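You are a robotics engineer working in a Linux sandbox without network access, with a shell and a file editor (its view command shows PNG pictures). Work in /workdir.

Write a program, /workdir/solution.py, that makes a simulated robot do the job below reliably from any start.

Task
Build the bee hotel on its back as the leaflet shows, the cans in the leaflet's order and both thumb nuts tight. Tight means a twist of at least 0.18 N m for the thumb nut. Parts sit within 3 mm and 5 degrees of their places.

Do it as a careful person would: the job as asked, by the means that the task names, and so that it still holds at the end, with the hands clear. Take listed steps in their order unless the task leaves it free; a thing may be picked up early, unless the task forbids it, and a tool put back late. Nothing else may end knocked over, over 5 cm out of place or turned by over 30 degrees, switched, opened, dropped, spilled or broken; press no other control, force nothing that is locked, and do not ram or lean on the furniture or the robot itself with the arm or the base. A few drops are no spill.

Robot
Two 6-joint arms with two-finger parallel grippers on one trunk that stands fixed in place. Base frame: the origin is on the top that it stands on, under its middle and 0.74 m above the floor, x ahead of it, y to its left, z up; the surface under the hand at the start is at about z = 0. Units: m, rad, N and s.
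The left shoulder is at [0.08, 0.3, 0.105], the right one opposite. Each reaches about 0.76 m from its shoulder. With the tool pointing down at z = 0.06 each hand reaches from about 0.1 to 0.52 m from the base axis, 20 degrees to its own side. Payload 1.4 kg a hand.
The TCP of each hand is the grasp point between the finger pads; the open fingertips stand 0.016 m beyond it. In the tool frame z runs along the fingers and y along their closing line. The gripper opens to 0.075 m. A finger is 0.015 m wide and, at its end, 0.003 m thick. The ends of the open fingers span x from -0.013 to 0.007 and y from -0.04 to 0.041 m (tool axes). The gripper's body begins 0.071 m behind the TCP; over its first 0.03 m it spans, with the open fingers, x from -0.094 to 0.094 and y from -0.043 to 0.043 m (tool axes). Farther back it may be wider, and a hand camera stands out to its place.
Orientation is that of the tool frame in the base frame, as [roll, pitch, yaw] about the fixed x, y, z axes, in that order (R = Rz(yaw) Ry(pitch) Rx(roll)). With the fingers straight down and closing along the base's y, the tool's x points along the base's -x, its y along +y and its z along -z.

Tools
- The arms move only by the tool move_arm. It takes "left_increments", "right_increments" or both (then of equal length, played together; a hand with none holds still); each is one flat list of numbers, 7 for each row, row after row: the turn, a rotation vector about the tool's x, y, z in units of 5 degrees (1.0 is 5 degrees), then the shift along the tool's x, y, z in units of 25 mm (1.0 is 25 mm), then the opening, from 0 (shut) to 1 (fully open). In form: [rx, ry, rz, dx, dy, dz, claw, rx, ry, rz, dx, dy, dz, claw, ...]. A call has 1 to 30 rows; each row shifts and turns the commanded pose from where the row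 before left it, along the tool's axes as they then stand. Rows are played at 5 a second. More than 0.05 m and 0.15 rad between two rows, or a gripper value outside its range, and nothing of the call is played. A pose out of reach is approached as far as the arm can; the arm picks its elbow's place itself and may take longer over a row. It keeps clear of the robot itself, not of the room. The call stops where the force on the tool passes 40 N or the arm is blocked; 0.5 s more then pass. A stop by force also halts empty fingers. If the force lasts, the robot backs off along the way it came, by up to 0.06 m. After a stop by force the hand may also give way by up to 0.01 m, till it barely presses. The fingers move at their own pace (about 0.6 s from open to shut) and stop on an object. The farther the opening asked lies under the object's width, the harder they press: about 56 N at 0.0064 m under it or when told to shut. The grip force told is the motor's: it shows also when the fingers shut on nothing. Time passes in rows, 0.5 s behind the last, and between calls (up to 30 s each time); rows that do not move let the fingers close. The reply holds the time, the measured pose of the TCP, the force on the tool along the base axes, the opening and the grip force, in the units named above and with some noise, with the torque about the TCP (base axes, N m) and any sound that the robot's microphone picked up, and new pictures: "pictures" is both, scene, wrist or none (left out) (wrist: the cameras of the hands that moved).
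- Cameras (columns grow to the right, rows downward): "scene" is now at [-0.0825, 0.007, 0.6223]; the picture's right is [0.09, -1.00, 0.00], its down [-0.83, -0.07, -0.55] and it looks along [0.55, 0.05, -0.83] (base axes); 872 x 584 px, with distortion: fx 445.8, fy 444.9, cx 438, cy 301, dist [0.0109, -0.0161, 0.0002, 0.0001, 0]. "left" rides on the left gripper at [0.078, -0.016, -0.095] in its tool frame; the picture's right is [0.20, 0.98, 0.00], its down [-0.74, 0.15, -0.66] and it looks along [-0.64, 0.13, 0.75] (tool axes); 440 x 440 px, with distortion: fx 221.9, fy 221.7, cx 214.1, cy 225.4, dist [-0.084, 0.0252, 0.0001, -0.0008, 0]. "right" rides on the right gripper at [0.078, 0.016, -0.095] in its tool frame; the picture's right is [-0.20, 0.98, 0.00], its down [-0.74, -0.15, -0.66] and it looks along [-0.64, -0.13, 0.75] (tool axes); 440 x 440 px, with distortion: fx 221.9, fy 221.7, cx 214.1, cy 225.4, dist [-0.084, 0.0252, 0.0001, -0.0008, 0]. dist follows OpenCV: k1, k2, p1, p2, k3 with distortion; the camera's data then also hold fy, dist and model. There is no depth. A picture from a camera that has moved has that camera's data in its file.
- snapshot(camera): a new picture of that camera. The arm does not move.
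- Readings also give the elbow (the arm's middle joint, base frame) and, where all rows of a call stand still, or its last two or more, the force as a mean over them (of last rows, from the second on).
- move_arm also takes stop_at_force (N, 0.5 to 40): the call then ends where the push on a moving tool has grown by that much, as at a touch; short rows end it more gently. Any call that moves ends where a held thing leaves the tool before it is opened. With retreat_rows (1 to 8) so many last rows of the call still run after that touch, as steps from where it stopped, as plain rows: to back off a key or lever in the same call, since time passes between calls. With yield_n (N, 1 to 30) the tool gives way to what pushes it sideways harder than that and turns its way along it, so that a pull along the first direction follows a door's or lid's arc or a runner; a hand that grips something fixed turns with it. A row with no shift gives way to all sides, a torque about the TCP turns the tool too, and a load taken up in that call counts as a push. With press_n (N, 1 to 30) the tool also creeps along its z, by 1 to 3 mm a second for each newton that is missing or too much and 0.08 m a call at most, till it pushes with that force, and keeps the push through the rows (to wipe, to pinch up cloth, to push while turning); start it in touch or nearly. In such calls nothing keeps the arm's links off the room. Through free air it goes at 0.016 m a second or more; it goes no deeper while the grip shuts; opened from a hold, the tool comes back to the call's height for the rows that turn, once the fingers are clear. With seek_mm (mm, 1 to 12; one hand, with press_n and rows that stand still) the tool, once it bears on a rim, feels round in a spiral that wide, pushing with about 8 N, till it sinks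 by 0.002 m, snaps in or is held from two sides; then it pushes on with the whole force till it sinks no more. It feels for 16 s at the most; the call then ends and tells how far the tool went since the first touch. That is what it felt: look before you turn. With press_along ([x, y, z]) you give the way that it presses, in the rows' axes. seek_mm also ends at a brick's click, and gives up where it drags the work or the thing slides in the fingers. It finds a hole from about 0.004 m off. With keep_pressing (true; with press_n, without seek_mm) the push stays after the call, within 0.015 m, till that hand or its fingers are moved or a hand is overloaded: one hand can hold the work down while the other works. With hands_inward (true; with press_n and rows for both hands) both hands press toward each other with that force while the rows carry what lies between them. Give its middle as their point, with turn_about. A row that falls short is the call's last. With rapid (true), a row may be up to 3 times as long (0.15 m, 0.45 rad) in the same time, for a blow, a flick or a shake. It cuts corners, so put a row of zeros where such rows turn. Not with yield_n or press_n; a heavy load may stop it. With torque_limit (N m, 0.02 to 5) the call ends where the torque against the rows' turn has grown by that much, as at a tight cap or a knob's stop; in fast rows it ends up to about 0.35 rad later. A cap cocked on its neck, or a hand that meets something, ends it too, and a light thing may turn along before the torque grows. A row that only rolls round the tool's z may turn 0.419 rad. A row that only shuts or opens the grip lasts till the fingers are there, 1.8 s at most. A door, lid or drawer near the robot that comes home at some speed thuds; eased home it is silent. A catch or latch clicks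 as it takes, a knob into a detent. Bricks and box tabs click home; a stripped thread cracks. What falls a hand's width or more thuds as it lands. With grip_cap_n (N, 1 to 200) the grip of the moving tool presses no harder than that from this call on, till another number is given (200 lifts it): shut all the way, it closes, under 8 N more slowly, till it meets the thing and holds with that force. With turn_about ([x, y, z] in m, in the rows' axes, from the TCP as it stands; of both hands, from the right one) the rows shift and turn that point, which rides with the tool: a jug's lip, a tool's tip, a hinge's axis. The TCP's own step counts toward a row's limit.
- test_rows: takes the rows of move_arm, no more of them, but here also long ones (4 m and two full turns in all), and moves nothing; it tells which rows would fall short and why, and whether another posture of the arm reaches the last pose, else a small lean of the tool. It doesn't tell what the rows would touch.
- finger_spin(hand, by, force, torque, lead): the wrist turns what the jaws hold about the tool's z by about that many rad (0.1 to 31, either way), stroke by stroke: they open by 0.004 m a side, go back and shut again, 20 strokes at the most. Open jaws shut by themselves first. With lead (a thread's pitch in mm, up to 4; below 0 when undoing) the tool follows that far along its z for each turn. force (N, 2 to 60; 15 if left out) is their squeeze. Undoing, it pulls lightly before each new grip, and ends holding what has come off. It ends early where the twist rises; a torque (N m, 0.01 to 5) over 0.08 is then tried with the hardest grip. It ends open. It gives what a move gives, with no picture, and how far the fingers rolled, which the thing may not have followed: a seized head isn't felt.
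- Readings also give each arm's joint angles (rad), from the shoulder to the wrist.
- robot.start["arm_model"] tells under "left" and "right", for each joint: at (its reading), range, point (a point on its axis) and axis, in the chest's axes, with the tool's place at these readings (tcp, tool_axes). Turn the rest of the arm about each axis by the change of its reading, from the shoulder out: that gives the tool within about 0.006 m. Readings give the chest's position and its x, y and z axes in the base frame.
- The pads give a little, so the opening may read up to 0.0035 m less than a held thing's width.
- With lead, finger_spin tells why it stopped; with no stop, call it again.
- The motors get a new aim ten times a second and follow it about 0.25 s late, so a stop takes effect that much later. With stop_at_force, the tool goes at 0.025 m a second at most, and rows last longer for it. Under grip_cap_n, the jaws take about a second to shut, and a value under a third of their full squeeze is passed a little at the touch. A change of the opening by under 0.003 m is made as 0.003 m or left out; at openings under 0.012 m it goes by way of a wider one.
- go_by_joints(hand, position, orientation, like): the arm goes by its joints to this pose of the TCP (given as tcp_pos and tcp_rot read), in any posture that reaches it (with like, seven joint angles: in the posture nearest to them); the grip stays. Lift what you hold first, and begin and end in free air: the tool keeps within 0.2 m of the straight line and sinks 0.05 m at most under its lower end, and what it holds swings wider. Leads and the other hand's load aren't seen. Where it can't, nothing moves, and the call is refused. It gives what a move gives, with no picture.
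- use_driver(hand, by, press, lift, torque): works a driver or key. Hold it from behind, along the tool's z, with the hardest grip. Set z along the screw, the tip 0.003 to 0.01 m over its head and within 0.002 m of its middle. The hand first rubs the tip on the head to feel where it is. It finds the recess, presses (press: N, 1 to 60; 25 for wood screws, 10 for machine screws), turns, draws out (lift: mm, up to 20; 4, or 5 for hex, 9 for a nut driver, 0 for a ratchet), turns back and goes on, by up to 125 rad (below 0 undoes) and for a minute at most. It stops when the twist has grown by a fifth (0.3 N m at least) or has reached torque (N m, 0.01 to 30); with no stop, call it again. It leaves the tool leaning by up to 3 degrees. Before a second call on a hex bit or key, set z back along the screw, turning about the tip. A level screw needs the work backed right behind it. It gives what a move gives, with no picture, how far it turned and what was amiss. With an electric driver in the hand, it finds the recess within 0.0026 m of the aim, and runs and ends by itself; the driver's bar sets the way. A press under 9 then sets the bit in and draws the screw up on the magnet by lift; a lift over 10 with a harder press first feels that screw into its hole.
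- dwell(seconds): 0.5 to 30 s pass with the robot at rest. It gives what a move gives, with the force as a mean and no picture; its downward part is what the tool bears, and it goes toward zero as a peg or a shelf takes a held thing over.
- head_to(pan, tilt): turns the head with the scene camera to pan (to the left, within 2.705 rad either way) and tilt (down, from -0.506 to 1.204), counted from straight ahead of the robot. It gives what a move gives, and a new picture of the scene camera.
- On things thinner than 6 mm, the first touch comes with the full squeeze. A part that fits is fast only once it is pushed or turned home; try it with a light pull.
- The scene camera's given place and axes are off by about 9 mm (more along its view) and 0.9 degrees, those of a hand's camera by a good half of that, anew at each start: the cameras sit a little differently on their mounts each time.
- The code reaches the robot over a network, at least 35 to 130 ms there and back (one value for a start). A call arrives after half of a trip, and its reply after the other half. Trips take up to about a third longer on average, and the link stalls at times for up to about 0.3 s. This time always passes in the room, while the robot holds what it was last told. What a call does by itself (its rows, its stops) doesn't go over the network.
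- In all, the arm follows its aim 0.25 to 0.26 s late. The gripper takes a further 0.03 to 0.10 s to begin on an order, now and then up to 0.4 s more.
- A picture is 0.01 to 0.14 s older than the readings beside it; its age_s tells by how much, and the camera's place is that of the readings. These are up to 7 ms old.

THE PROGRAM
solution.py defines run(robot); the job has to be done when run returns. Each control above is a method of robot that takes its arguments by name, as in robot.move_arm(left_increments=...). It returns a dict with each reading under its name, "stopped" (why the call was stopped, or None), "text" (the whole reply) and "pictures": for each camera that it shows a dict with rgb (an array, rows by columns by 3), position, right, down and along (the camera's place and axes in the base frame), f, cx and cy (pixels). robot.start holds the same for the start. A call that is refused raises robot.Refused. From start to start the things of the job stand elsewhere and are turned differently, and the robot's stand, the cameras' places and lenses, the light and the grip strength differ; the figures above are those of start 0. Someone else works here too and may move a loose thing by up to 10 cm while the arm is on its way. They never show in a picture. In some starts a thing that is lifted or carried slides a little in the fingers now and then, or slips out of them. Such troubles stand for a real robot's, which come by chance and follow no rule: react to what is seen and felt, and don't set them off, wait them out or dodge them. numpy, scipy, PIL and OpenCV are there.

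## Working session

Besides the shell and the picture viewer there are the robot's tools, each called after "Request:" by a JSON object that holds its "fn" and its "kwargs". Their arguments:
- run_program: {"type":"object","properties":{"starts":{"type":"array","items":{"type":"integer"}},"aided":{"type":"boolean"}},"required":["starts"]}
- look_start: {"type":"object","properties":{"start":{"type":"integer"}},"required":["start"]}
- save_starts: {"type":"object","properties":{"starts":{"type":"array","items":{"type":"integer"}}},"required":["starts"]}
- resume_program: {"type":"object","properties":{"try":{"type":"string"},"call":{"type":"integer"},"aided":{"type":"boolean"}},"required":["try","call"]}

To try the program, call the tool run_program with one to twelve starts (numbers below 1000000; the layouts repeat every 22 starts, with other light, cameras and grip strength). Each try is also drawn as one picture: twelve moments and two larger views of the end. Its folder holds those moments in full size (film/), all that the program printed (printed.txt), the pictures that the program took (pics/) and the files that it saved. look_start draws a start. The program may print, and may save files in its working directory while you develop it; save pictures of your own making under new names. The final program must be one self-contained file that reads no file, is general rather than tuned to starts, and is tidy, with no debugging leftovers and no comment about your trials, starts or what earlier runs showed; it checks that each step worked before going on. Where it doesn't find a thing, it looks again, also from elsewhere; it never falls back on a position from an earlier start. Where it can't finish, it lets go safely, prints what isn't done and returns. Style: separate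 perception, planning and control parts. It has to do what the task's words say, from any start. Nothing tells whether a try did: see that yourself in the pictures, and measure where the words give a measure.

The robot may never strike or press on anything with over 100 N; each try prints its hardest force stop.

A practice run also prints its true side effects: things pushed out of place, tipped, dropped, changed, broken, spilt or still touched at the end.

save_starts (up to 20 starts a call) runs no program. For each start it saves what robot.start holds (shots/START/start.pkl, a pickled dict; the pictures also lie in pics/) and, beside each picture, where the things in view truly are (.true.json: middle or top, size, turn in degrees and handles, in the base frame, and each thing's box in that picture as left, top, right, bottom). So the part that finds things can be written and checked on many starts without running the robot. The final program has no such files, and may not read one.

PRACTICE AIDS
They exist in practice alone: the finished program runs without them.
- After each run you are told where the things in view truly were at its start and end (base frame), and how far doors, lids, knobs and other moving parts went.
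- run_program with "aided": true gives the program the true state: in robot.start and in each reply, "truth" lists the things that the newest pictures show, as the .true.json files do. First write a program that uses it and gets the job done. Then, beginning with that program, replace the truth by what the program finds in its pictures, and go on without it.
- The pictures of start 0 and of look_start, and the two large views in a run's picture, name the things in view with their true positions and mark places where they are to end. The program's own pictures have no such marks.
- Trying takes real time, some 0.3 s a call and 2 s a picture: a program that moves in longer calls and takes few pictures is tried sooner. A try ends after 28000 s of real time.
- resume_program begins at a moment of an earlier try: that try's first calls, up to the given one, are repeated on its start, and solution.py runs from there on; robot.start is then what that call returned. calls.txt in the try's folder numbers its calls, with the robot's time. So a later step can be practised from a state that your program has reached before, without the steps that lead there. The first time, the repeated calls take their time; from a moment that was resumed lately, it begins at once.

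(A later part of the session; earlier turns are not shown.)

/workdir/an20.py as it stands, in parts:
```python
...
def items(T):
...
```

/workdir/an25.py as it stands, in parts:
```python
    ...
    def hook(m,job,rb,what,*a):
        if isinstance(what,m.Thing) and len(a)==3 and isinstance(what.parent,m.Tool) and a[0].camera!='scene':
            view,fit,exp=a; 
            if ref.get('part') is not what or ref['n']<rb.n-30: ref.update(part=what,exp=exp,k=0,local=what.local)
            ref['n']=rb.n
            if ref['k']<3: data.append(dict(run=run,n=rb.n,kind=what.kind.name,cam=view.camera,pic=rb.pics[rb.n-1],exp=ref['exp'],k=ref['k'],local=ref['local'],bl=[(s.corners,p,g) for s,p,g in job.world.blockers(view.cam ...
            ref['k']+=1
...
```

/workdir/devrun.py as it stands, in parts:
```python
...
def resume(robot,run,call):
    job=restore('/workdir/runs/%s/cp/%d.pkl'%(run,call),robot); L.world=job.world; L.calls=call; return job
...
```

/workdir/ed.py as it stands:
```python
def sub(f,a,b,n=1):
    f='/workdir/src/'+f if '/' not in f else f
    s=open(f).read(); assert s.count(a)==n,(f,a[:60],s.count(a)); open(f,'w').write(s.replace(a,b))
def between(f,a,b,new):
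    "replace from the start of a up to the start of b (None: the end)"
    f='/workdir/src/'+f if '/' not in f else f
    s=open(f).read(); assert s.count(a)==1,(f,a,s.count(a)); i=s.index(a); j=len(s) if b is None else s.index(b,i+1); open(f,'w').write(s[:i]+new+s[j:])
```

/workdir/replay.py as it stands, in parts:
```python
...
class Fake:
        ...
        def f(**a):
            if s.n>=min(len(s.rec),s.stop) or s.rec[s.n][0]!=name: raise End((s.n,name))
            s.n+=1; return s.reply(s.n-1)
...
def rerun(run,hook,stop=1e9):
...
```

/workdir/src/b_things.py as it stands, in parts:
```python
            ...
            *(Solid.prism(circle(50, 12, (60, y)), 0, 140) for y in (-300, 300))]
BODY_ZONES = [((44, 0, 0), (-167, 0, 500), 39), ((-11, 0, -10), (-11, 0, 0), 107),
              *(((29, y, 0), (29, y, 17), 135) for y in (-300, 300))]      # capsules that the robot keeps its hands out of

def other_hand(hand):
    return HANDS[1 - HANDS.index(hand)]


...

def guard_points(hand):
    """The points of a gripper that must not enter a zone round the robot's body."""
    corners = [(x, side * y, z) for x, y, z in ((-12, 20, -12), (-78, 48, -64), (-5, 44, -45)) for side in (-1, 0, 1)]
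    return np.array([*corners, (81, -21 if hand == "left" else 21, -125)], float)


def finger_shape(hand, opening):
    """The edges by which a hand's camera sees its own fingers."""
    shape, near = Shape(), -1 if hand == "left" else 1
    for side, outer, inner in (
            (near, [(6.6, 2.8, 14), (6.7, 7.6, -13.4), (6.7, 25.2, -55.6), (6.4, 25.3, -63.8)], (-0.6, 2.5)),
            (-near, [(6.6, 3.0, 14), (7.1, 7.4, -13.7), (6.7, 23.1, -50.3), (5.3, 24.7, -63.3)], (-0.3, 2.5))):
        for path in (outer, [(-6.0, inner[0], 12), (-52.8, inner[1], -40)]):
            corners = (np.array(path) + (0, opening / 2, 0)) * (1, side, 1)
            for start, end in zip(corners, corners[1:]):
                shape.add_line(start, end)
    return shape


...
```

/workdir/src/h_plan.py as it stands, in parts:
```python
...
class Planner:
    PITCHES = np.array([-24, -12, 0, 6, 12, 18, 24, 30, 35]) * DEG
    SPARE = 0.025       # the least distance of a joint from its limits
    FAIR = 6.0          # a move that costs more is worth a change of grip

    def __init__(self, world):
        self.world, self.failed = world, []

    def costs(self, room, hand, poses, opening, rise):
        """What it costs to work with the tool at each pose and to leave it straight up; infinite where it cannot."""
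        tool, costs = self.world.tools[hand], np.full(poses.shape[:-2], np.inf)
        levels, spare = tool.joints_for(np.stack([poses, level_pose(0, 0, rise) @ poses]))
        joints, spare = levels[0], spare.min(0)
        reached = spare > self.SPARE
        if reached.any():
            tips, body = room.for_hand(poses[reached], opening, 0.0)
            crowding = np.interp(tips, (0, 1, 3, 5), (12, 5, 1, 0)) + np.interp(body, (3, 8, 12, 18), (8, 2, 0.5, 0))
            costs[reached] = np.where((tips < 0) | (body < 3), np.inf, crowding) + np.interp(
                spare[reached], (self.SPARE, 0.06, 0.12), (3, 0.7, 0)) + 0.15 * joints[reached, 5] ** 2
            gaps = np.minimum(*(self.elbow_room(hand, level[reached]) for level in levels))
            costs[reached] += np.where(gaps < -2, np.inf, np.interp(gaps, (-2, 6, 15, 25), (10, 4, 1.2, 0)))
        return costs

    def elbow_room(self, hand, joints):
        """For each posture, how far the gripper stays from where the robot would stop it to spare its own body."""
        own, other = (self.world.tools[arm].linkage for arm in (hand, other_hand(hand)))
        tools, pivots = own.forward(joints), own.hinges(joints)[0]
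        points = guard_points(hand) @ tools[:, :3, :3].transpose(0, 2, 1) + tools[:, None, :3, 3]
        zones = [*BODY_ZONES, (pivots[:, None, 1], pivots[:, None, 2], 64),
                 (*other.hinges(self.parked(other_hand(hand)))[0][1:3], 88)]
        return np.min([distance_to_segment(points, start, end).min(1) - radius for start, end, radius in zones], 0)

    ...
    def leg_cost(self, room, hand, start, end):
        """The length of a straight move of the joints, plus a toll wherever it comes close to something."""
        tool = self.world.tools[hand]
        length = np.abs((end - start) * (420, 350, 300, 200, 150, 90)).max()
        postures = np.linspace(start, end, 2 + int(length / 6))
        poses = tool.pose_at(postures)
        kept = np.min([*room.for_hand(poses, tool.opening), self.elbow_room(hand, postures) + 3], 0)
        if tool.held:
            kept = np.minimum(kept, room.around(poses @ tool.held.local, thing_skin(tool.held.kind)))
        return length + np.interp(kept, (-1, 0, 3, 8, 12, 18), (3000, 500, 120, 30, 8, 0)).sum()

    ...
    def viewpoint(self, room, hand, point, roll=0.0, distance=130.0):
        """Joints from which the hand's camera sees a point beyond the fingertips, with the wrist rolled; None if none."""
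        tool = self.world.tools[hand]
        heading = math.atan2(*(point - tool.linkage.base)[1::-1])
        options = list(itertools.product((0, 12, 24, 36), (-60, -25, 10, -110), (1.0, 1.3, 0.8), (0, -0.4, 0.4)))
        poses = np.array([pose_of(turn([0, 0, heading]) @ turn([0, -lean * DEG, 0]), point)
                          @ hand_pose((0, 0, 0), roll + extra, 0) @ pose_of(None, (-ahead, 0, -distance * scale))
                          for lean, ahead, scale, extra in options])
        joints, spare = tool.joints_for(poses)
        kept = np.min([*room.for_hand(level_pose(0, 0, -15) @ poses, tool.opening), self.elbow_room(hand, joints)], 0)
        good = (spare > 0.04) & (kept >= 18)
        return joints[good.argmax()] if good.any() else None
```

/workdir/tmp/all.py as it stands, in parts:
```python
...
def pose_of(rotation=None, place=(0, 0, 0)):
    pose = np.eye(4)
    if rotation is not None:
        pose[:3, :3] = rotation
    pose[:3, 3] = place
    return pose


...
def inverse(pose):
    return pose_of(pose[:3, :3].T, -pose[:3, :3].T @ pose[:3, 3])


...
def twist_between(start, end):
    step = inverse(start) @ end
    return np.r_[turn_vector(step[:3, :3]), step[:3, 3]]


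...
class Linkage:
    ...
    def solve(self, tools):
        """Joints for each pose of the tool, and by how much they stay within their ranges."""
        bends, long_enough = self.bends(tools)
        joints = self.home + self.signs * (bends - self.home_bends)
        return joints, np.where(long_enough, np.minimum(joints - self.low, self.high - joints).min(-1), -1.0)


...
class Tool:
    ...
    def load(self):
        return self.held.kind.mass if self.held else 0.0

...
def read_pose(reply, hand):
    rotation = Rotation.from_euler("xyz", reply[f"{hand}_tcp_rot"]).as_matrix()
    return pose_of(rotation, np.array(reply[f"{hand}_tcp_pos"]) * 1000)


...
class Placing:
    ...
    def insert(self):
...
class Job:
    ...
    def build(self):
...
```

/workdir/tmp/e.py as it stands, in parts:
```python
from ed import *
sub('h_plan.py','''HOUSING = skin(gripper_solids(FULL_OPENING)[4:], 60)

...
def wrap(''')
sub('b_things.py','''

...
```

```bash
cd /workdir; cat src/k_job.py; cat devrun.py; cat lg.py; cat offplan.py; cat replay.py
```

```text
# ======================================================================================
# The job
# ======================================================================================

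class Job:
    def __init__(self, robot):
        self.hands = Hands(robot)
        self.world, self.link, self.planner = self.hands.world, self.hands.link, self.hands.planner
        self.first_views = self.world.take(robot.start)
        self.colours, self.steps, self.move = None, [], None

    def study(self, view, merit):
        """Refines the known things from a view, and adds the ones that it shows for the first time."""
        world = self.world
        if view.camera != "scene":
            world.see_fingers(view)
        world.see_all(view)
        world.discover(view, merit)
        if world.one(LEAFLET) and not self.colours and view.camera == "scene":
            self.colours = world.can_order(view)

    def look_round(self):
        """Goes over the table with the hands' cameras for as long as something is missing."""
        for reach, headings in ((370, (0, 30, 60)), (250, (-40, 10, 55, 95))):
            for hand, side in zip(HANDS, (1, -1)):
                for heading in np.array(headings) * side * DEG:
                    point = self.world.tools[hand].linkage.base + (reach * math.cos(heading), reach * math.sin(heading), 40)
                    if self.world.missing() and self.hands.visit(hand, point):
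                        self.study(self.link.picture(hand), 0.05)
                        self.study(self.link.picture("scene"), 0.0)

    def look_over(self):
        """Studies the table with the head camera, the arms out of its way."""
        for hand in HANDS:
            self.hands.park(hand)
        for pan, merit in ((0.45, 0.1), (-0.45, 0.1), (0.15, 0.0)):
            self.study(self.link.turn_head(pan, 1.0), merit)

    def survey(self):
        """Finds the things, reads the leaflet, and learns from the frame how the cameras and joints are off."""
        world = self.world
        for hand in HANDS:
            world.see_fingers(self.first_views[hand])
        world.discover(self.first_views["scene"], 0.15)
        self.look_over()
        if not world.one(FRAME):
            self.look_round()
        for hand, roll in itertools.product(HANDS[::-1], (0.0, -0.9, 0.9)):
            if world.one(FRAME) and self.hands.visit(hand, apply(world.one(FRAME).pose(), (-20, 0, 40)), roll):
                self.study(self.link.picture(hand), 0.05)
        self.look_round()
        note("survey", self.colours, [kind.name for kind in world.missing()])  #dev

    def lay_out_steps(self):
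        """The leaflet's steps: each kind of part with its seats."""
        frame, block = self.world.one(FRAME), self.world.one(BLOCK)
        if not (frame and block and self.colours):
            raise Stuck("the frame, the cane block or the leaflet's order of the cans is not to be seen")

        def in_frame(x, y, floor=FLOOR, rim=WALL):
            return Seat(frame, level_pose(x, y, floor), rim - floor)

        thread = WALL + ROOF_THICKNESS + THREAD
        self.steps = [
            (DIVIDER, [in_frame(x, 0) for x in SLOTS]),
            (BLOCK, [in_frame(*BLOCK_SPOT)]),
            (CANE, [Seat(block, level_pose(*hole, BLOCK.height - BLOCK_HOLE_DEPTH), BLOCK_HOLE_DEPTH) for hole in BLOCK_HOLES]),
            *((CANS[colour], [in_frame(*spot)]) for colour, spot in zip(self.colours, CAN_SPOTS)),
            (CORK, [in_frame(*hole, POCKET, SHELF) for hole in CORK_HOLES]),
            (LOG, [in_frame(*LOG_HOLE, POCKET, SHELF)]),
            (ROOF, [in_frame(STUDS[0][0], 0, WALL, STUD_TOP)]),
            (NUT, [in_frame(*stud, thread, thread + THREAD_MOUTH) for stud in STUDS])]

    def loose(self, kind):
        return [part for part in self.world.all_of(kind) if not part.fitted]

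    def fetch(self, kind, seats):
        """Picks up a part for one of the seats."""
        note("checkpoint", self)  #dev
        self.move = None
        self.hands.glance()
        if not self.loose(kind):
            self.look_over()
            self.look_round()
        if not self.loose(kind):
            raise Setback(f"no {kind.name} is to be found")
        self.move = move = self.planner.next_move(self.loose(kind), seats)
        note("plan", kind.name, move.hand, move.cost, "direct" if move.seat.owner else "relay")  #dev
        self.hands.pick(move.hand, move.part, move.grip)

    def bring(self, kind, seats):
        """Takes a part to its seat, or to a stop on the table if it needs another grip for that."""
        if not self.hands.holder():
            self.fetch(kind, seats)
        move, seat = self.move, self.move.seat
        failures = sum(failed is move for failed in self.planner.failed)
        if failures > 1 or self.planner.turn_at(Room(self.world), move.hand, seat)[1] == np.inf:
            seat = self.planner.stop_for(move.hand, seat if seat.owner else seats[0])
        (Threading if kind.twist and seat.owner else Placing)(self.hands, move.hand, seat).run()

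    def recover(self):
        """Gets the hands clear after a setback."""
        for hand in HANDS:
            if self.world.tools[hand].pose()[2, 3] < 125:
                self.hands.rise(hand, 35)

    def persist(self, attempt, is_done, patience):
        """Repeats an attempt till its work is done, and bears with so many setbacks."""
        for _ in range(4 * patience):
            if is_done():
                return
            try:
                attempt()
            except Setback as setback:
                note("SETBACK", str(setback))  #dev
                patience -= 1
                if not patience:
                    raise Stuck(str(setback)) from None
                print(f"Trying again: {setback}.")
                self.planner.failed += [self.move] if self.move else []
                self.recover()
        raise Stuck("the work does not get on")

    def build(self):
        for kind, seats in self.steps:
            self.persist(lambda: self.bring(kind, [seat for seat in seats if not seat.part]),
                         lambda: all(seat.part for seat in seats), 7 + len(seats))
        self.move = None
        for seat in self.steps[-1][1]:
            note("checkpoint", self)  #dev
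            self.persist(lambda: Screwing(self.hands, seat).run(), lambda: seat.tight, 5)

    def withdraw(self):
        """Puts down what a hand still holds, and parks both arms."""
        hand = self.hands.holder()
        for _ in range(3):
            try:
                self.recover()
                if self.hands.holder():
                    Placing(self.hands, hand, self.planner.stop_for(hand, self.move.seat)).run()
                for hand in HANDS:
                    self.hands.park(hand)
                return
            except (Setback, Stuck) as trouble:
                print(f"While withdrawing: {trouble}.")

    def left_to_do(self):
        if not self.steps:
            return ["everything"]
        unplaced = [(kind, sum(not seat.part for seat in seats)) for kind, seats in self.steps]
        loose_nuts = sum(not seat.tight for seat in self.steps[-1][1])
        return ([f"{count} x {kind.name} to place" for kind, count in unplaced if count]
                + [f"{loose_nuts} x thumb nut to tighten"] * bool(loose_nuts))


def run(robot):
    job = Job(robot)
    try:
        job.survey()
        job.lay_out_steps()
        job.build()
    except (Stuck, Setback, robot.Refused) as trouble:
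        print(f"Stopping: {trouble}.")
    job.withdraw()
    left = job.left_to_do()
    print(f"Not done: {', '.join(left)}." if left else "The bee hotel is built, and both thumb nuts are tight.")
"""Development harness: runs src/ with logging."""
import glob,os,sys,time,pickle,traceback
import numpy as np, cv2
cv2.setNumThreads(1)
np.set_printoptions(precision=2,suppress=True,linewidth=220)
G={}
class Log:
    def __init__(s): s.f=None; s.calls=0; s.clock=0; s.t0=time.time(); s.view=None; s.im=None; s.n=0; s.world=None; s.tag=''; s.record=[]
    def w(s,*a):
        if s.f is None: s.f=open('log.txt','a')
        print('%4d %6.1f'%(s.calls,s.clock),*a,file=s.f,flush=True)
    def canvas(s,view):
        if view is not s.view:
            s.flush(); s.view=view; s.n+=1; s.name='ov/%03d_%s.jpg'%(s.calls,view.camera); s.s=2 if view.camera!='scene' else 1.5
            s.im=cv2.resize((255*(view.rgb[:,:,::-1]/255.)**.75).astype(np.uint8),None,fx=s.s,fy=s.s,interpolation=cv2.INTER_CUBIC)
            if os.path.exists(s.name): s.im=cv2.imread(s.name)
        return s.im
    def flush(s):
        if s.im is not None: os.makedirs('ov',exist_ok=True); cv2.imwrite(s.name,s.im,[1,88]); s.im=None; s.view=None
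    def dots(s,view,shape,pose,col,bl=()):
        im=s.canvas(view); o=G['Outline'](view,shape,pose,list(bl))
        for p in view.project(G['apply'](pose,o.points)): cv2.circle(im,tuple(np.round(((p+.5)*s.s-.5)*16).astype(int).tolist()),12,col,-1,cv2.LINE_AA,4)
L=Log()
def tw(t): return '[%s | %s]'%(' '.join('%.2f'%x for x in np.degrees(t[:3])),' '.join('%.1f'%x for x in t[3:]))
def ps(P): return '(%.1f %.1f %.1f y%.1f l%.1f)'%(*P[:3,3],np.degrees(G['yaw_of'](P)),np.degrees(G['lean_of'](P)))
def note(what,*a):
    if isinstance(what,G['Thing']):
        view,fit,exp=a[:3]
        if fit is None: return L.w('   see',what.kind.name,None,*a[3:])
        L.w('   see',view.camera,what.kind.name,'%.2f s%.0f n%d'%(fit.score,fit.surprise,fit.count),tw(G['twist_between'](exp,fit.pose)),*a[3:])
        L.dots(view,what.kind.shape,fit.pose,(0,255,0) if fit.score>=.85*what.kind.least[1] else (0,0,255),L.world.blockers(view.camera,[what]))
    elif what=='fingers':
        view,fit=a; L.w('   fingers',view.camera,fit and '%.2f s%.0f'%(fit.score,fit.surprise))
        if fit: L.dots(view,G['finger_shape'](view.camera,L.world.tools[view.camera].opening),fit.pose,(255,255,0))
    elif what=='sightings':
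        if a[2]: L.w('   sightings',a[0].camera,a[1].name,' '.join('%.2f/%.2f@%d,%d'%(x.colour,x.fit.score,*x.pose[:2,3]) for x in sorted(a[2],key=lambda x:-x.merit)[:3]))
    elif what=='adopt':
        L.w('  adopt',a[1].kind.name,ps(a[1].pose()),'merit %.2f'%a[2].merit); L.dots(a[0],a[1].kind.shape,a[2].fit.pose,(255,0,255))
    elif what=='call':
        name,args,r=a; L.calls+=1; L.clock=r.get('clock',L.clock); L.flush()
        L.record.append((name,args,{k:v for k,v in r.items() if k not in('pictures','text')}))
        if name not in('snapshot',):
            h=args.get('hand') or ('left' if 'left_increments' in args else 'right' if 'right_increments' in args else None)
            short={k:(len(v)//7 if 'increments' in k else v) for k,v in args.items()}
            odd={k:v for k,v in r.items() if not any(x in k for x in('tcp_','contact_force','_torque','gripper_','joint angles','elbow','mean force','chest','head pan','joints allow','pictures','text','clock','truth')) and v is not None}
            if odd or name not in('move_arm','go_by_joints') or (len(short)>1 and name=='move_arm'): L.w('  call',name,short,odd,*([r[h+'_contact_force'],r[h+'_torque'],r[h+'_gripper_width']] if h and h+'_torque' in r else []))
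        L.last=r
    elif what=='follow':
        arm=a[0]; L.w('     mv',arm.hand[0],'d',np.degrees(a[1]),'err',np.degrees(a[2]),'bias',np.degrees(arm.bias),'F',L.last.get(arm.hand+'_contact_force'))
    elif what=='settle': L.w('    settle %.2f %.2f'%a[1:])
    elif what=='order': L.w('  order',a[1])
    elif what=='world': L.world=a[0]
    elif what=='checkpoint': checkpoint(*a)
    else: L.w(what,*[ps(x) if isinstance(x,np.ndarray) and x.shape==(4,4) else ('%.2f'%x if isinstance(x,float) else np.array(x) if isinstance(x,tuple) else x) for x in a])
def kinds(m): return {k.name:k for k in [*m.ON_THE_TABLE,m.DIVIDER,m.CANE]}
def save(obj,name,robot=None):
    m=sys.modules['devsrc']
    class P(pickle.Pickler):
        def persistent_id(s,o):
            if isinstance(o,m.Kind): return o.name
            if robot is not None and o is robot: return 'robot'
            if isinstance(o,m.View): return 'view'
    P(open(name,'wb')).dump(obj)
def restore(name,robot=None):
    m=sys.modules['devsrc']; K=kinds(m)
    class U(pickle.Unpickler):
        def persistent_load(s,i): return robot if i=='robot' else K.get(i)
    return U(open(name,'rb')).load()
def checkpoint(job):
    os.makedirs('cp',exist_ok=True); save(job,'cp/%d.pkl'%L.calls,job.link.robot); L.w('checkpoint')
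def resume(robot,run,call):
    job=restore('/workdir/runs/%s/cp/%d.pkl'%(run,call),robot); L.world=job.world; L.calls=call; return job
def load(path=None):
    G['note']=note; G['__name__']='devsrc'
    import types; m=types.ModuleType('devsrc'); sys.modules['devsrc']=m
    src=''.join(open(f).read() for f in sorted(glob.glob('/workdir/src/*.py')))
    if path: src=open(path).read()
    open('all.py','w').write(src); m.note=note
    exec(compile(src,os.path.abspath('all.py'),'exec'),m.__dict__); G.update(m.__dict__); return m
def finish():
    L.flush(); pickle.dump(L.record,open('record.pkl','wb')); print('calls',L.calls,'clock',L.clock,'real %.0f'%(time.time()-L.t0),'cpu %.0f'%time.process_time())
"python3 lg.py run [from to [regex]] [-v|-s]: compact log"
import sys,re
run=sys.argv[1]; a=[x for x in sys.argv[2:] if not x.startswith('-')]; lo,hi=(int(a[0]),int(a[1])) if a else (0,1e9); pat=a[2] if len(a)>2 else None
out=[]
for l in open(f'/workdir/runs/{run}/log.txt'):
    try: n=int(l.split()[0])
    except: continue
    if not lo<=n<=hi: continue
    t=l[12:].strip()
    if '-s' in sys.argv:
        if re.match('plan |SETBACK|blocked|down|placed|survey|refused|call|nut',t):
            t=re.sub(r'\s+',' ',t).replace('[ ','[')
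            if t.startswith('plan') : out.append('\n%d '%n+t[5:].replace(' direct',''))
            elif t.startswith('blocked'): out.append('B'+'/'.join('%.1f'%float(x) for x in t.split()[1:]))
            elif t.startswith('down'): out.append('D%.1f'%float(t.split()[-1]))
            elif t.startswith('placed'):
                s=re.findall(r'True|False|None',t); v=[float(x) for x in t[t.rindex('[')+1:-1].split()]
                out.append(''.join(x[0] for x in s)+('' if max(map(abs,v))<2.5 else str([round(x,1) for x in v]).replace(',','')))
            elif t.startswith('call'):
                if 'out of reach' in t: out.append('OOR')
                elif "'stopped'" in t: out.append('STOP(%s)'%t[t.index("'stopped'")+11:][:70])
                elif 'sound' in t or 'heard' in t: out.append(t[:160])
            elif t.startswith('refused'): out.append('ref')
            elif t.startswith('nut stroke'): out.append('%.1f/%02.0f'%(float(t.split()[2]),100*float(t.split()[3])))
            elif t.startswith('nut torque'): out.append('%02.0f'%(100*float(t.split()[2])))
            elif t.startswith('nut sweep'): out.append('\n%d '%n+t[4:])
            else: out.append(t[:200].replace('nut ','') if t.startswith('nut') else t[:200])
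    elif '-v' in sys.argv or not re.match('see |mv |sightings|fingers|checkpoint|route',t) or (pat and re.search(pat,t)): out.append('\n%d %s'%(n,re.sub(r'\s+',' ',t)[:170]))
o=' '.join(out)
if '-q' in sys.argv: o='\n'.join(x for x in o.split('\n') if not re.fullmatch(r'\d+ [a-z ]+ [\d\.]+ D-?[0-2]\.\d T+ ?',x))
print(o)
"offline: plan the whole job from the first checkpoint of runs"
import sys,glob,os,time; sys.path.insert(0,'/workdir'); os.chdir('/workdir/tmp')
import devrun; from devrun import np
m=devrun.load()
for run in sys.argv[1:]:
    cps=sorted(glob.glob('/workdir/runs/%s/cp/*.pkl'%run),key=lambda f:int(os.path.basename(f)[:-4]))
    old=devrun.restore(cps[0]); w=old.world; job=object.__new__(m.Job); job.world=w; job.planner=m.Planner(w); job.colours=old.colours
    if w.missing(): print(run,'missing'); continue
    out=[]; t=time.time(); job.lay_out_steps()
    for kind,seats in job.steps:
        s=kind.name[:5]+':'
        for _ in range(20):
            op=[x for x in seats if not x.part]
            if not op: break
            try: mv=job.planner.next_move([p for p in w.all_of(kind) if not p.fitted],op)
            except m.Setback: 
                s+=' FAIL'; mv=m.Move('x',np.eye(4),99,[p for p in w.all_of(kind) if not p.fitted][0],op[0])
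            s+=' %s%.0f/%d%s'%(mv.hand[0],mv.cost,round(180-np.degrees(m.lean_of(mv.grip))),'' if mv.seat.owner else '*')
            mv.part.parent,mv.part.local=mv.seat.owner,mv.seat.local
            if mv.seat.owner: mv.seat.part=mv.part; mv.part.fitted=True
        if kind is not m.CANE: out.append(s)
    for seat in seats:
        h,g,a,b=job.planner.sweep(seat.part); out.append('%s p%.0f %.0f'%(h[0],180-np.degrees(m.lean_of(g)),np.degrees(a-b)))
    print(run[4:],' | '.join(out),'t%.0f'%(time.time()-t))
"event-level replay: the perception of a recorded run is redone offline with the present src"
import sys,glob,os,json,pickle; sys.path.insert(0,'/workdir')
import numpy as np, cv2, devrun
def picture(f):
    j=json.load(open(f[:-4]+'.json')); j['rgb']=np.ascontiguousarray(cv2.imread(f)[:,:,::-1]); return j
class End(BaseException): pass
class Fake:
    class Refused(Exception): pass
    def __init__(s,run,call,stop=1e9):
        s.rec=pickle.load(open(f'/workdir/runs/{run}/record.pkl','rb')); s.n=call; s.stop=stop
        fs=[f for f in sorted(glob.glob(f'/workdir/runs/{run}/pics/*.png'),key=lambda f:(int(os.path.basename(f).split('_')[0]),f)) if not os.path.basename(f).startswith('000')]
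        s.pics=dict(zip([i for i,r in enumerate(s.rec) if r[0] in('snapshot','head_to')],fs))
    def reply(s,i):
        name,args,r=s.rec[i]; r=dict(r)
        if i in s.pics: r['pictures']={args.get('camera','scene'):picture(s.pics[i])}
        return r
    def __getattr__(s,name):
        def f(**a):
            if s.n>=min(len(s.rec),s.stop) or s.rec[s.n][0]!=name: raise End((s.n,name))
            s.n+=1; return s.reply(s.n-1)
        return f
def zoom(m,view,items,centre,half=45,s=6):
    x0,y0=(np.array(centre)-half).astype(int); x0=int(np.clip(x0,0,view.size[0]-2*half)); y0=int(np.clip(y0,0,view.size[1]-2*half))
    im=cv2.resize((255*(view.rgb[y0:y0+2*half,x0:x0+2*half,::-1]/255.)**.7).astype(np.uint8),None,fx=s,fy=s,interpolation=cv2.INTER_CUBIC)
    for shape,pose,bl,col in items:
        o=m.Outline(view,shape,pose,bl)
        for p in view.project(m.apply(pose,o.points)): cv2.circle(im,tuple(np.round(((p-(x0,y0)+.5)*s-.5)*16).astype(int).tolist()),22,col,-1,cv2.LINE_AA,4)
    return im
def rerun(run,hook,stop=1e9):
    "replays a whole run with its own code; hook(m,job,robot,what,*a) sees every note"
    os.chdir('/workdir/tmp'); open('log.txt','w').close(); m=devrun.load(f'/workdir/runs/{run}/all.py')
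    call=min(int(f[:-4]) for f in os.listdir(f'/workdir/runs/{run}/cp'))
    rb=Fake(run,call,stop); job=devrun.resume(rb,run,call); m.note=lambda *a: hook(m,job,rb,*a); m.print=lambda *a:None
    try:
        for kind,seats in job.steps(): job.fill(kind,seats)
    except (End,m.Stuck) as e: print(run,'ended',rb.n,e)
    return m,job
```

```bash
cd /workdir; cat > tmp/e1.py <<'EOF'
from ed import *
between('b_things.py','BODY_ZONES = [','\n\ndef other_hand','''BODY_ZONES = [((44, 0, 0), (-172, 0, 500), 39), ((0, 0, 28), (0, 0, 30), 71),      # capsules that the robot keeps its hands out of
              *(((61, y, 0), (61, y, 139), 60) for y in (-300, 300)),
              *(((65, y - 80, 41), (65, y + 80, 41), 51) for y in (-300, 300))]
''')
between('b_things.py','def guard_points','\n\ndef finger_shape','''def guard_points(hand, opening):
    """The points of a gripper that must not enter a zone round the robot's body."""
    pairs = [(x, side * y, z) for x, y, z in ((-5, opening / 2 + 12, -7), (-43, opening / 2 + 26, -48), (-79, 50, -70), (-5, 50, -60))
             for side in (-1, 0, 1)]
    return np.array([*pairs, (-22, 0, -206), (80, -18 if hand == "left" else 18, -118)], float)
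''')
sub('h_plan.py','def elbow_room(self, hand, joints):','def elbow_room(self, hand, joints, opening):')
sub('h_plan.py','guard_points(hand) @','guard_points(hand, opening) @')
sub('h_plan.py','pivots[:, None, 2], 64)','pivots[:, None, 2], 63)')
sub('h_plan.py','self.elbow_room(hand, level[reached])','self.elbow_room(hand, level[reached], opening)')
sub('h_plan.py','self.elbow_room(hand, postures)','self.elbow_room(hand, postures, tool.opening)')
sub('h_plan.py','self.elbow_room(hand, joints)], 0)','self.elbow_room(hand, joints, tool.opening)], 0)')
sub('h_plan.py','[-24, -12, 0, 6, 12, 18, 24, 30, 35]','[-36, -24, -12, 0, 6, 12, 18, 24, 30, 35, 42, 50, 58]')
sub('h_plan.py','itertools.product((0, 12, 24, 36),','itertools.product((0, 12, 24, 36, -15, -30),')
EOF
PYTHONPATH=. python3 tmp/e1.py; ls runs | tail -40 | tr '\n' ' '; python3 offplan.py $(ls runs | grep -E '^(024|026)')
```

```text
013_start1 013_start10 013_start2 013_start3 013_start4 013_start5 013_start6 013_start7 013_start8 013_start9 014_start1 014_start6 014_start7 015_start1 015_start6 015_start7 016_start6 017_start6 018_start6 019_start6 020_start6 021_start6 022_start6 023_start6 024_start11 024_start6 025_start6 026_start12 026_start13 026_start14 026_start15 026_start16 026_start17 026_start18 026_start19 026_start20 026_start21 026_start4 026_start5 027_start21 start11 divid: l1/6 l1/0 | block: l1/0 | blue : l3/12 | yello: l4/12 | red c: l4/12 | cork: r1/12 l0/0 | log: l2/0 | roof: l1/12 | thumb: l4/35 r2/24 | l p0 180 | l p6 180 t2
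start6 divid: l1/0 l1/0 | block: l1/6 | blue : l4/6 | yello: l5/18 | red c: l5/12 | cork: l0/6 l0/6 | log: l2/0 | roof: r4/35 | thumb: l5/36 l4/35 | l p0 180 | l p0 180 t2
start12 divid: l2/0 l1/0 | block: l1/0 | blue : l3/12 | yello: l3/12 | red c: l5/12 | cork: l6/42 r1/12 | log: l2/6 | roof: r2/18 | thumb: r2/24 l1/12 | l p6 180 | l p18 135 t2
start13 divid: l2/18 l1/12 | block: l3/18 | blue : l3/12 | yello: l6/12 | red c: r6/6 | cork: r3/24 r1/6 | log: r3/12 | roof: r2/12 | thumb: r2/24 r0/12 | l p24 90 | r p18 120 t2
start14 divid: l2/18 l1/12 | block: l1/0 | blue : l2/0 | yello: l15/50 | red c: l5/18 | cork: l0/0 l0/0 | log: l2/0 | roof: l5/35 | thumb: l0/6 l0/6 | l p6 180 | l p6 180 t4
start15 divid: l2/0 l0/0 | block: l1/0 | blue : l4/24 | yello: l4/12 | red c: l3/12 | cork: r5/36 l2/12 | log: l3/24 | roof: l2/12 | thumb: l0/12 l0/6 | l p6 180 | l p6 180 t2
start16 divid: l2/0 l1/0 | block: l1/0 | blue : l3/12 | yello: l4/12 | red c: l6/18 | cork: l5/30 r4/24 | log: l2/6 | roof: r3/30 | thumb: l2/24 l0/6 | l p12 120 | l p18 105 t2
start17 divid: l1/0 l1/0 | block: l1/0 | blue : l3/12 | yello: l3/12 | red c: l5/0 | cork: r4/18 l0/0 | log: l3/18 | roof: r3/24 | thumb: r3/30 l0/6 | l p12 120 | l p24 120 t2
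026_start18 missing
start19 divid: l2/0 l1/0 | block: l1/6 | blue : l3/18 | yello: l4/12 | red c: r6/18 | cork: r3/12 l0/0 | log: r4/24 | roof: r3/24 | thumb: r3/30 r3/0* l0/6 | l p12 135 | l p24 120 t6
start20 divid: l1/0 l0/0 | block: l1/0 | blue : l3/12 | yello: l5/0 | red c: l4/0 | cork: r3/30 l0/0 | log: r4/18 | roof: l2/18 | thumb: l1/0 l0/6 | l p0 180 | l p0 180 t2
026_start21 missing
start4 divid: l3/12 l0/0 | block: l1/0 | blue : l3/12 | yello: l3/12 | red c: l4/12 | cork: l2/0 l0/6 | log: r5/0* l2/6 | roof: r5/6* l1/6 | thumb: l3/30 l0/6 | l p12 150 | l p18 120 t8
start5 divid: l2/0 l1/0 | block: l1/0 | blue : l3/18 | yello: l3/12 | red c: l5/0 | cork: l2/12 l0/6 | log: r5/0* l2/6 | roof: r3/24 | thumb: r3/30 l1/18 | l p12 135 | l p18 120 t6
```

```bash
cd /workdir; cat > tmp/e2.py <<'EOF'
from ed import *
between('/workdir/replay.py','def rerun',None,'''def rerun(run,hook,first=0,stop=1e9,own=True):
    "replays a run from its last checkpoint before first, with its own code; hook(m,job,robot,what,*a) sees every note"
    os.chdir('/workdir/tmp'); open('log.txt','w').close(); m=devrun.load(f'/workdir/runs/{run}/all.py' if own else None)
    cps=sorted(int(f[:-4]) for f in os.listdir(f'/workdir/runs/{run}/cp')); call=max([cps[0]]+[c for c in cps if c<=first])
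    rb=Fake(run,call,stop); job=devrun.resume(rb,run,call); m.note=lambda *a: hook(m,job,rb,*a); m.print=lambda *a:None
    try: job.build()
    except (End,m.Stuck) as e: print(run,'ended',rb.n,e)
    return m,job
''')
EOF
PYTHONPATH=. python3 tmp/e2.py; for r in 026_start17 026_start18 026_start4 026_start20; do echo $r; grep -n "SETBACK" runs/$r/log.txt | cut -c1-120; done; python3 lg.py 026_start17 683 697 "see|mv|sight"
```

```text
026_start17
684: 178  191.5 SETBACK the divider does not go in
1080: 278  259.8 SETBACK the divider does not go in
2498: 694  712.9 SETBACK the frame has moved
2540: 706  721.2 SETBACK the frame has moved
2923: 829  857.9 SETBACK the frame has moved
2969: 849  872.6 SETBACK the frame has moved
026_start18
1717: 445  538.1 SETBACK the red can has moved
2454: 703  826.5 SETBACK the frame has moved
2539: 736  855.1 SETBACK the frame has moved
2780: 836  949.0 SETBACK the thumb nut does not go in
2957: 908 1006.5 SETBACK the thumb nut does not go in
026_start4
167:  28   67.3 SETBACK the stand has moved
310:  71  125.9 SETBACK the divider does not go in with this grip
1843: 561  686.6 SETBACK the log has slipped out
2191: 693  859.3 SETBACK the frame has moved
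2267: 721  889.5 SETBACK the thumb nut has slipped out
026_start20
1580: 455  601.5 SETBACK the cork has moved
1611: 466  617.7 SETBACK the cork has moved

683 mv r d [-0.52 0.59 4.04 -4.45 -0.34 -0.26] err [ 0.02 -0.03 -0.04 0. 0.39 0.17] bias [ 0.03 -0.02 0.14 -0.14 0.05 0.01] F [0.7, 1.4, 0.9] 
683 settle 1.07 -0.23 
684 see right rack 0.75 s1 n60 [-0.03 0.09 0.03 | -0.3 -0.1 0.4] 
684 see right roof 0.85 s1 n100 [0.01 -0.04 0.02 | 0.1 0.1 0.3] 
684 see right log 0.95 s0 n12 [-0.01 -0.00 0.01 | -0.0 0.0 -0.0] 
684 see right thumb nut 0.68 s0 n37 [-0.02 -0.00 0.01 | 0.0 -0.0 0.1] 
684 see right cork 0.63 s0 n63 [0.00 0.02 -0.00 | -0.0 0.1 0.0] 
684 pick cork right [True] (214.3 -242.2 -0.0 y-0.0 l0.0) pitch 18.00 
685 mv r d [ 0.19 0.37 2.67 -3.18 0.63 0.25] err [ 0.03 -0.01 -0.11 -0.03 0.05 0.18] bias [ 0.03 -0.02 0.14 -0.14 0.05 0.01] F [0.4, 0.0, 1.3] 
686 mv r d [ 0.18 0.18 0.74 -1.02 0.05 0.19] err [-0.17 -0.05 -0.19 0.12 0.05 -0.25] bias [ 0.02 -0.03 0.11 -0.12 0.05 -0.01] F [0.9, 1.0, 0.7] 
686 settle 0.77 -0.96 
687 call move_arm {'right_increments': 2, 'grip_cap_n': 200} {} [-0.1, -0.2, 2.0] [0.02, 0.04, 0.03] 0.0193 
687 width 19.30 
688 mv r d [-0.05 -0.61 -3. 3.56 -0.03 -0.05] err [-0.11 0.33 -0.15 0.06 -0.1 -0.15] bias [ 0.02 -0.03 0.11 -0.12 0.05 -0.01] F [-1.7, -0.3, -2.3] 
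689 see right rack 0.76 s0 n59 [-0.03 -0.01 0.04 | 0.1 -0.2 0.0] 
689 see right roof 0.88 s0 n107 [0.03 0.01 -0.01 | -0.0 -0.0 -0.0] 
689 see right cork 0.65 s0 n47 [0.39 0.36 0.04 | -0.2 0.4 -0.0] 
689 held [True] (-3.5 2.0 50.6 y149.9 l161.6) 
689 place cork (419.8 57.7 25.4 y0.8 l0.1) clear 26.00 
690 mv r d [ 21.29 83.02 -115.4 23.24 -15.18 -53. ] err [ 0.07 -2.42 5.6 -3.01 0.05 -0.31] bias [ 0.02 -0.03 0.11 -0.12 0.05 -0.01] F [-0.2, -0.4, 0.0] 
691 see right leaflet 0.25 s0 n145 [0.08 -0.10 -0.00 | 0.3 0.5 0.8] 
691 see right leaflet 0.40 s10 n149 [-0.22 0.26 -0.19 | -10.1 -6.0 -2.2] loose 1 
691 see right roof 0.23 s1 n49 [-0.07 -0.00 -0.04 | 0.0 -0.7 0.2] 
691 see right roof 0.53 s4 n46 [-0.09 0.12 0.22 | -7.5 -4.0 -0.3] loose 1 
691 see right frame 0.20 s1 n231 [0.00 -0.03 0.03 | 0.1 -0.4 0.5] 
691 see right frame 0.37 s10 n216 [-0.28 0.26 -0.04 | -9.5 -5.9 -1.8] loose 1 
691 see right frame 0.37 s4 n216 [-0.27 0.22 -0.07 | -9.5 -5.9 -1.7] loose 3 
691 see right cork 0.64 s1 n46 [0.17 0.28 0.00 | -0.0 0.2 0.2] 
692 mv r d [-0.05 -7.16 12.89 -7.41 -0.04 0.02] err [-0.04 -0.82 1.75 -0.25 -0. -0.02] bias [ 0.02 -0.03 0.11 -0.12 0.05 -0.01] F [2.3, 1.1, 0.8] 
694 sightings scene frame 0.64/0.66@385,111 0.45/0.41@340,111 0.39/0.27@356,109 
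694 adopt frame (385.4 111.1 0.0 y0.8 l0.0) merit 0.20 
694 SETBACK the frame has moved 
694 place cork (420.2 57.8 26.3 y0.8 l0.0) clear 26.00 
695 mv r d [ 0.55 4.24 -6.26 4.85 5.29 14.4 ] err [ 0.07 1.77 -4.02 2.64 -0.3 0.14] bias [ 0.02 -0.03 0.11 -0.12 0.05 -0.01] F [0.2, -0.5, -0.5] 
696 see right leaflet 0.34 s7 n169 [0.02 -0.03 0.55 | -0.4 0.7 0.4] 
696 see right leaflet 0.58 s10 n169 [0.44 -0.36 1.06 | 3.8 0.3 3.4] loose 1 
696 see right roof 0.86 s7 n78 [0.05 -0.14 0.09 | 1.3 1.1 -0.2] 
696 see right frame 0.77 s4 n199 [-0.09 0.02 0.10 | -0.4 0.1 -0.6] 
696 see right cork 0.65 s0 n43 [0.10 0.15 0.00 | -0.2 0.0 -0.0] 
697 mv r d [ 0.21 6.28 -11.82 6.63 -0.42 0.02] err [ 0.02 2.6 -4.87 3.52 0.17 -0.04] bias [ 0.02 0.7 -0.7 0.7 0.06 -0.02] F [-1.3, -1.8, 0.6] 
697 settle 3.61 1.69
```

```bash
cd /workdir; cat > an42.py <<'EOF'
import pickle,glob,numpy as np,re
np.set_printoptions(precision=2,suppress=True,linewidth=200)
allv=[]
for run in sorted(glob.glob('runs/026_*'))+glob.glob('runs/024_*'):
    rec=pickle.load(open(run+'/record.pkl','rb'))
    out=[]
    for i,(n,a,r) in enumerate(rec):
        if n=='snapshot' and a['camera']!='scene' and i:
            h=a['camera']; p=rec[i-1][2]
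            if h+'_tcp_pos' in r and h+'_tcp_pos' in p:
                d=np.linalg.norm(np.subtract(r[h+'_tcp_pos'],p[h+'_tcp_pos']))*1000; dt=r['clock']-p['clock']
                allv.append(d)
                if d>1.5: out.append('%d:%.1f/%.2f'%(i+1,d,dt))
    print(run,' '.join(out))
print(np.percentile(allv,[50,75,90,95,99]))
rec=pickle.load(open('runs/026_start17/record.pkl','rb'))
for i in range(688,698): print(i+1,rec[i][0],rec[i][2]['clock'],rec[i][2].get('right_tcp_pos'),rec[i][2].get('right_joint angles'))
EOF
python3 an42.py
```

```text
runs/026_start12 
runs/026_start13 
runs/026_start14 
runs/026_start15 
runs/026_start16 
runs/026_start17 
runs/026_start18 
runs/026_start19 
runs/026_start20 
runs/026_start21 
runs/026_start4 
runs/026_start5 
runs/024_start11 
runs/024_start6 Traceback (most recent call last):
  File "/workdir/an42.py", line 15, in <module>
    print(np.percentile(allv,[50,75,90,95,99]))
          ~~~~~~~~~~~~~^^^^^^^^^^^^^^^^^^^^^^^
    return _quantile_unchecked(
        a, q, axis, out, overwrite_input, method, keepdims, weights)
    return _ureduce(a,
                    func=_quantile_ureduce_func,
    ...<5 lines>...
                    overwrite_input=overwrite_input,
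                    method=method)
    r = func(a, **kwargs)
    result = _quantile(arr,
                       quantiles=q,
    ...<2 lines>...
                       out=out,
                       weights=wgt)
    slices_having_nans = np.isnan(arr[-1, ...])
                                  ~~~^^^^^^^^^
IndexError: index -1 is out of bounds for axis 0 with size 0
```

```bash
cd /workdir; cat > an42.py <<'EOF'
import pickle,glob,json,os,sys; sys.path.insert(0,'/workdir')
import devrun,replay; from devrun import np
os.chdir('tmp'); m=devrun.load()
def campose(j): return m.pose_of(m.Rotation.from_matrix(np.array([j['right'],j['down'],j['along']]).T).as_matrix(),np.array(j['position'])*1000)
allv=[]
for run in sorted(os.listdir('../runs')):
    if run[:3] not in('024','026'): continue
    fk=replay.Fake(run,0); rec=fk.rec; mounts={'left':[],'right':[]}; last={}
    for i,(n,a,r) in enumerate(rec):
        if n=='snapshot' and a['camera']!='scene':
            h=a['camera']; j=json.load(open(fk.pics[i][:-4]+'.json'))
            mounts[h].append((i+1,m.inverse(last[h])@campose(j),j.get('age_s')))
        for h in mounts:
            if h+'_tcp_pos' in r: last[h]=m.read_pose(r,h)
    out=[]
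    for h in mounts:
        if not mounts[h]: continue
        ref=mounts[h][0][1]; tw=np.array([m.twist_between(ref,x[1]) for x in mounts[h]]); tw-=np.median(tw,0)
        for x,t in zip(mounts[h],tw):
            d=np.linalg.norm(t[3:]); allv.append((d,np.degrees(np.linalg.norm(t[:3]))))
            if d>1.2: out.append('%d:%.1f'%(x[0],d))
    print(run,' '.join(out))
print(np.percentile(allv,[50,75,90,95,99],axis=0).T); print({k:v for k,v in j.items()}); print([k for k in rec[690-1][2]],rec[690][2], [r for r in rec if r[0]=='snapshot'][3])
EOF
python3 an42.py
```

```text
024_start11 148:1.4 414:1.3 539:1.5
024_start6 
026_start12 378:1.3 557:1.2
026_start13 80:1.6 96:1.5 109:1.2 753:1.2 157:2.3 476:1.2 962:1.2
026_start14 119:1.8
026_start15 38:1.4 240:1.2 374:1.3
026_start16 67:1.6
026_start17 460:1.3 658:1.3 661:1.2 703:1.4 705:1.4 826:1.2 848:1.2
026_start18 125:1.4 761:1.2 763:1.4 841:1.8 1078:1.2
026_start19 166:1.2 749:1.2
026_start20 38:1.4 250:1.8 277:1.5 371:1.3 606:2.8 629:1.5 675:1.3 453:1.2 454:1.3 461:2.2 462:2.0 494:1.2
026_start21 120:1.3
026_start4 423:1.5
026_start5 90:1.3 105:1.4 260:2.1 729:1.4 782:1.4 502:1.2 581:1.2
[[0.46 0.65 0.86 1.   1.33]
 [0.08 0.11 0.16 0.19 0.32]]
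{'position': [0.3618, 0.039, 0.1885], 'right': [-0.4051, 0.9134, -0.0416], 'down': [0.464, 0.2446, 0.8514], 'along': [0.7878, 0.3256, -0.5228], 'f': 221.9, 'cx': 214.1, 'cy': 225.4, 'fy': 221.7, 'dist': [-0.084, 0.0252, 0.0001, -0.0008, 0], 'model': 'radial', 'age_s': 0.111}
['stopped', 'clock', 'left_tcp_pos', 'left_tcp_rot', 'left_contact_force', 'left_torque', 'left_gripper_width', 'left_gripper_force', 'left_joint angles', 'left_elbow', 'right_tcp_pos', 'right_tcp_rot', 'right_contact_force', 'right_torque', 'right_gripper_width', 'right_gripper_force', 'right_joint angles', 'right_elbow', "left joints allow a turn about the tool's z of", 'chest position', 'chest axes', 'head pan, tilt'] {'stopped': None, 'taken': ''} ('snapshot', {'camera': 'right'}, {'stopped': None, 'taken': ''})
```

```bash
cd /workdir; cat > an43.py <<'EOF'
import sys; sys.path.insert(0,'/workdir')
import devrun,replay; from devrun import np
def hook(m,job,rb,what,*a):
    if what=='call' and rb.n>=int(sys.argv[2])-2 and a[0]!='snapshot':
        r=a[2]; h=sys.argv[3]; t=job.world.tools[h]
        print(rb.n,a[0],'joints',np.degrees(np.array(r[h+'_joint angles'])[m.JOINTS]),'solved',np.degrees(t.linkage.solve(m.read_pose(r,h))[0]),r[h+'_tcp_pos'],r['clock'])
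replay.rerun(sys.argv[1],hook,int(sys.argv[2]),int(sys.argv[2])+8)
EOF
python3 an43.py 026_start17 690 right; ls runs/026_start17/ov | grep -E '^69'; python3 lg.py 026_start17 698 708 "see|mv|sight"
```

```text
688 move_arm joints [ 22.69 -26.81 137.62  60.68 105.31  53.11] solved [ 22.67 -26.78 137.6   60.75 105.34  53.1 ] [0.2123, -0.2472, 0.0649] 705.8
690 move_arm joints [43.89 57.41 19.19 85.6  90.18  0.4 ] solved [43.89 58.65 16.6  87.   90.11  0.41] [0.4191, 0.0456, 0.1207] 711.8
692 move_arm joints [43.89 52.08 28.19 79.58 90.13  0.52] solved [43.88 52.32 27.75 79.84 90.07  0.45] [0.421, 0.0475, 0.1272] 712.9
695 move_arm joints [44.4  54.89 25.21 82.22 95.63 14.73] solved [44.36 54.79 25.51 82.05 95.66 14.71] [0.4207, 0.0455, 0.1157] 715.3
697 go_by_joints joints [44.58 58.21 19.02 84.91 95.11 14.78] solved [44.55 58.47 18.56 85.16 95.07 14.77] [0.4211, 0.0507, 0.1146] 716.4
698 go_by_joints joints [44.52 59.42 17.3  84.8  95.63 14.73] solved [44.45 59.43 17.22 84.83 95.52 14.61] [0.4259, 0.0522, 0.1128] 717.1
026_start17 ended 698 (698, 'go_by_joints')
691_right.jpg
694_scene.jpg
696_right.jpg

698 mv r d [-0.01 2.61 -4.84 3.63 0.39 -0.04] err [ 0.09 1.66 -3.49 3.96 -0.06 0.11] bias [ 0.02 0.7 -0.7 0.7 0.05 -0.01] F [-0.6, -0.9, 0.4] 
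698 settle 8.20 -0.04 
699 mv r d [-0.02 1.66 -3.49 3.97 -0.18 0.14] err [-0.04 0.2 -4.88 3.64 -0.05 -0.08] bias [ 0.02 0.68 -0.7 0.7 0.05 -0.01] F [1.7, 0.6, -0.6] 
699 settle 1.77 -19.15 
700 mv r d [-0.02 0.2 -4.88 3.65 -0.17 -0.16] err [ 0.01 1.9 -7.6 5.3 -0.08 0.14] bias [ 0.02 0.7 -0.7 0.7 0.04 -0. ] F [1.0, 0.7, 0.7] 
700 settle 2.31 -17.04 
701 see right leaflet 0.52 s2 n142 [-0.10 0.13 0.04 | -0.6 -0.6 -0.9] 
701 see right leaflet 0.54 s2 n147 [-0.04 0.16 0.09 | -0.6 -0.8 -1.2] loose 1 
701 see right stand 0.79 s2 n68 [0.08 -0.01 0.05 | 0.4 0.2 -0.6] 
701 see right roof 0.87 s2 n72 [-0.00 -0.02 -0.07 | -0.3 0.3 -0.1] 
701 see right frame 0.76 s3 n185 [-0.01 0.04 0.08 | -0.2 -0.2 -0.3] 
701 see right cork 0.61 s0 n35 [0.05 0.02 0.01 | -0.0 -0.0 0.1] 
701 see right cork 0.68 s1 n35 [0.85 1.32 0.00 | -0.1 -0.0 -0.4] loose 1 
701 see right cork 0.70 s0 n36 [1.16 1.91 -0.01 | 0.4 -0.5 -1.2] loose 3 
702 mv r d [ 0.13 -2.76 3.94 -1.51 0.07 0.2 ] err [ 0.07 1.16 -2.15 1.42 0.05 0.09] bias [ 0.02 0.7 -0.7 0.7 0.04 -0. ] F [0.2, 0.2, 0.9] 
703 see right leaflet 0.27 s1 n154 [0.06 -0.07 0.01 | 0.2 0.3 0.7] 
703 see right leaflet 0.37 s2 n155 [0.02 -0.03 -0.40 | 1.4 5.1 0.2] loose 1 
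703 see right stand 0.31 s1 n78 [-0.05 0.07 -0.04 | -0.7 -0.0 0.7] 
703 see right stand 0.42 s13 n81 [-0.19 0.13 -2.36 | -8.1 -8.7 2.2] loose 1 
703 see right roof 0.09 s1 n75 [0.01 0.03 0.02 | -0.2 0.3 -0.3] 
703 see right roof 0.51 s9 n78 [0.03 -0.06 -0.09 | 11.7 1.0 0.3] loose 1 
703 see right frame 0.18 s0 n188 [0.03 -0.03 -0.02 | 0.2 0.1 0.2] 
703 see right frame 0.38 s17 n197 [0.01 -0.06 -0.39 | 15.4 6.0 0.2] loose 1 
703 see right frame 0.39 s3 n198 [-0.06 -0.03 0.52 | 17.1 5.3 0.1] loose 3 
703 see right cork 0.53 s0 n37 [0.01 0.03 -0.00 | -0.0 0.0 -0.0] 
703 see right cork 0.62 s1 n37 [1.46 2.42 -0.01 | -1.2 0.7 -0.2] loose 1 
703 see right cork 0.57 s2 n37 [-4.91 -6.24 0.01 | 3.9 -3.4 1.3] loose 3 
704 mv r d [-0.05 -2. 0.64 -0.16 -0.06 -0.01] err [ 0.01 1.16 -2.17 1.02 -0.1 -0.04] bias [ 0.02 0.7 -0.7 0.7 0.04 -0. ] F [-3.5, -3.1, -1.2] 
705 sightings right frame 0.35/0.20@391,165 
706 sightings scene frame 0.62/0.67@385,110 0.38/0.28@396,103 0.39/0.26@356,101 
706 adopt frame (385.3 110.9 0.0 y0.7 l0.0) merit 0.19 
706 SETBACK the frame has moved 
707 mv r d [-0.12 0.41 -8.69 5.42 -0.12 -0.02] err [ 0.09 1.28 -3.75 1.77 0.01 0.11] bias [ 0.02 0.7 -0.7 0.7 0.04 -0. ] F [0.1, 1.0, 0.4] 
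707 place cork (170.0 -100.0 0.0 y0.0 l0.0) clear 0.00 
708 mv r d [ 14.83 -67.72 106.36 -34.64 -4.77 -13.57] err [-0.17 -0.68 0.58 -0.78 -0.24 -0.14] bias [ 0.02 0.7 -0.7 0.7 0.04 -0. ] F [0.4, 0.2, 0.2]
```

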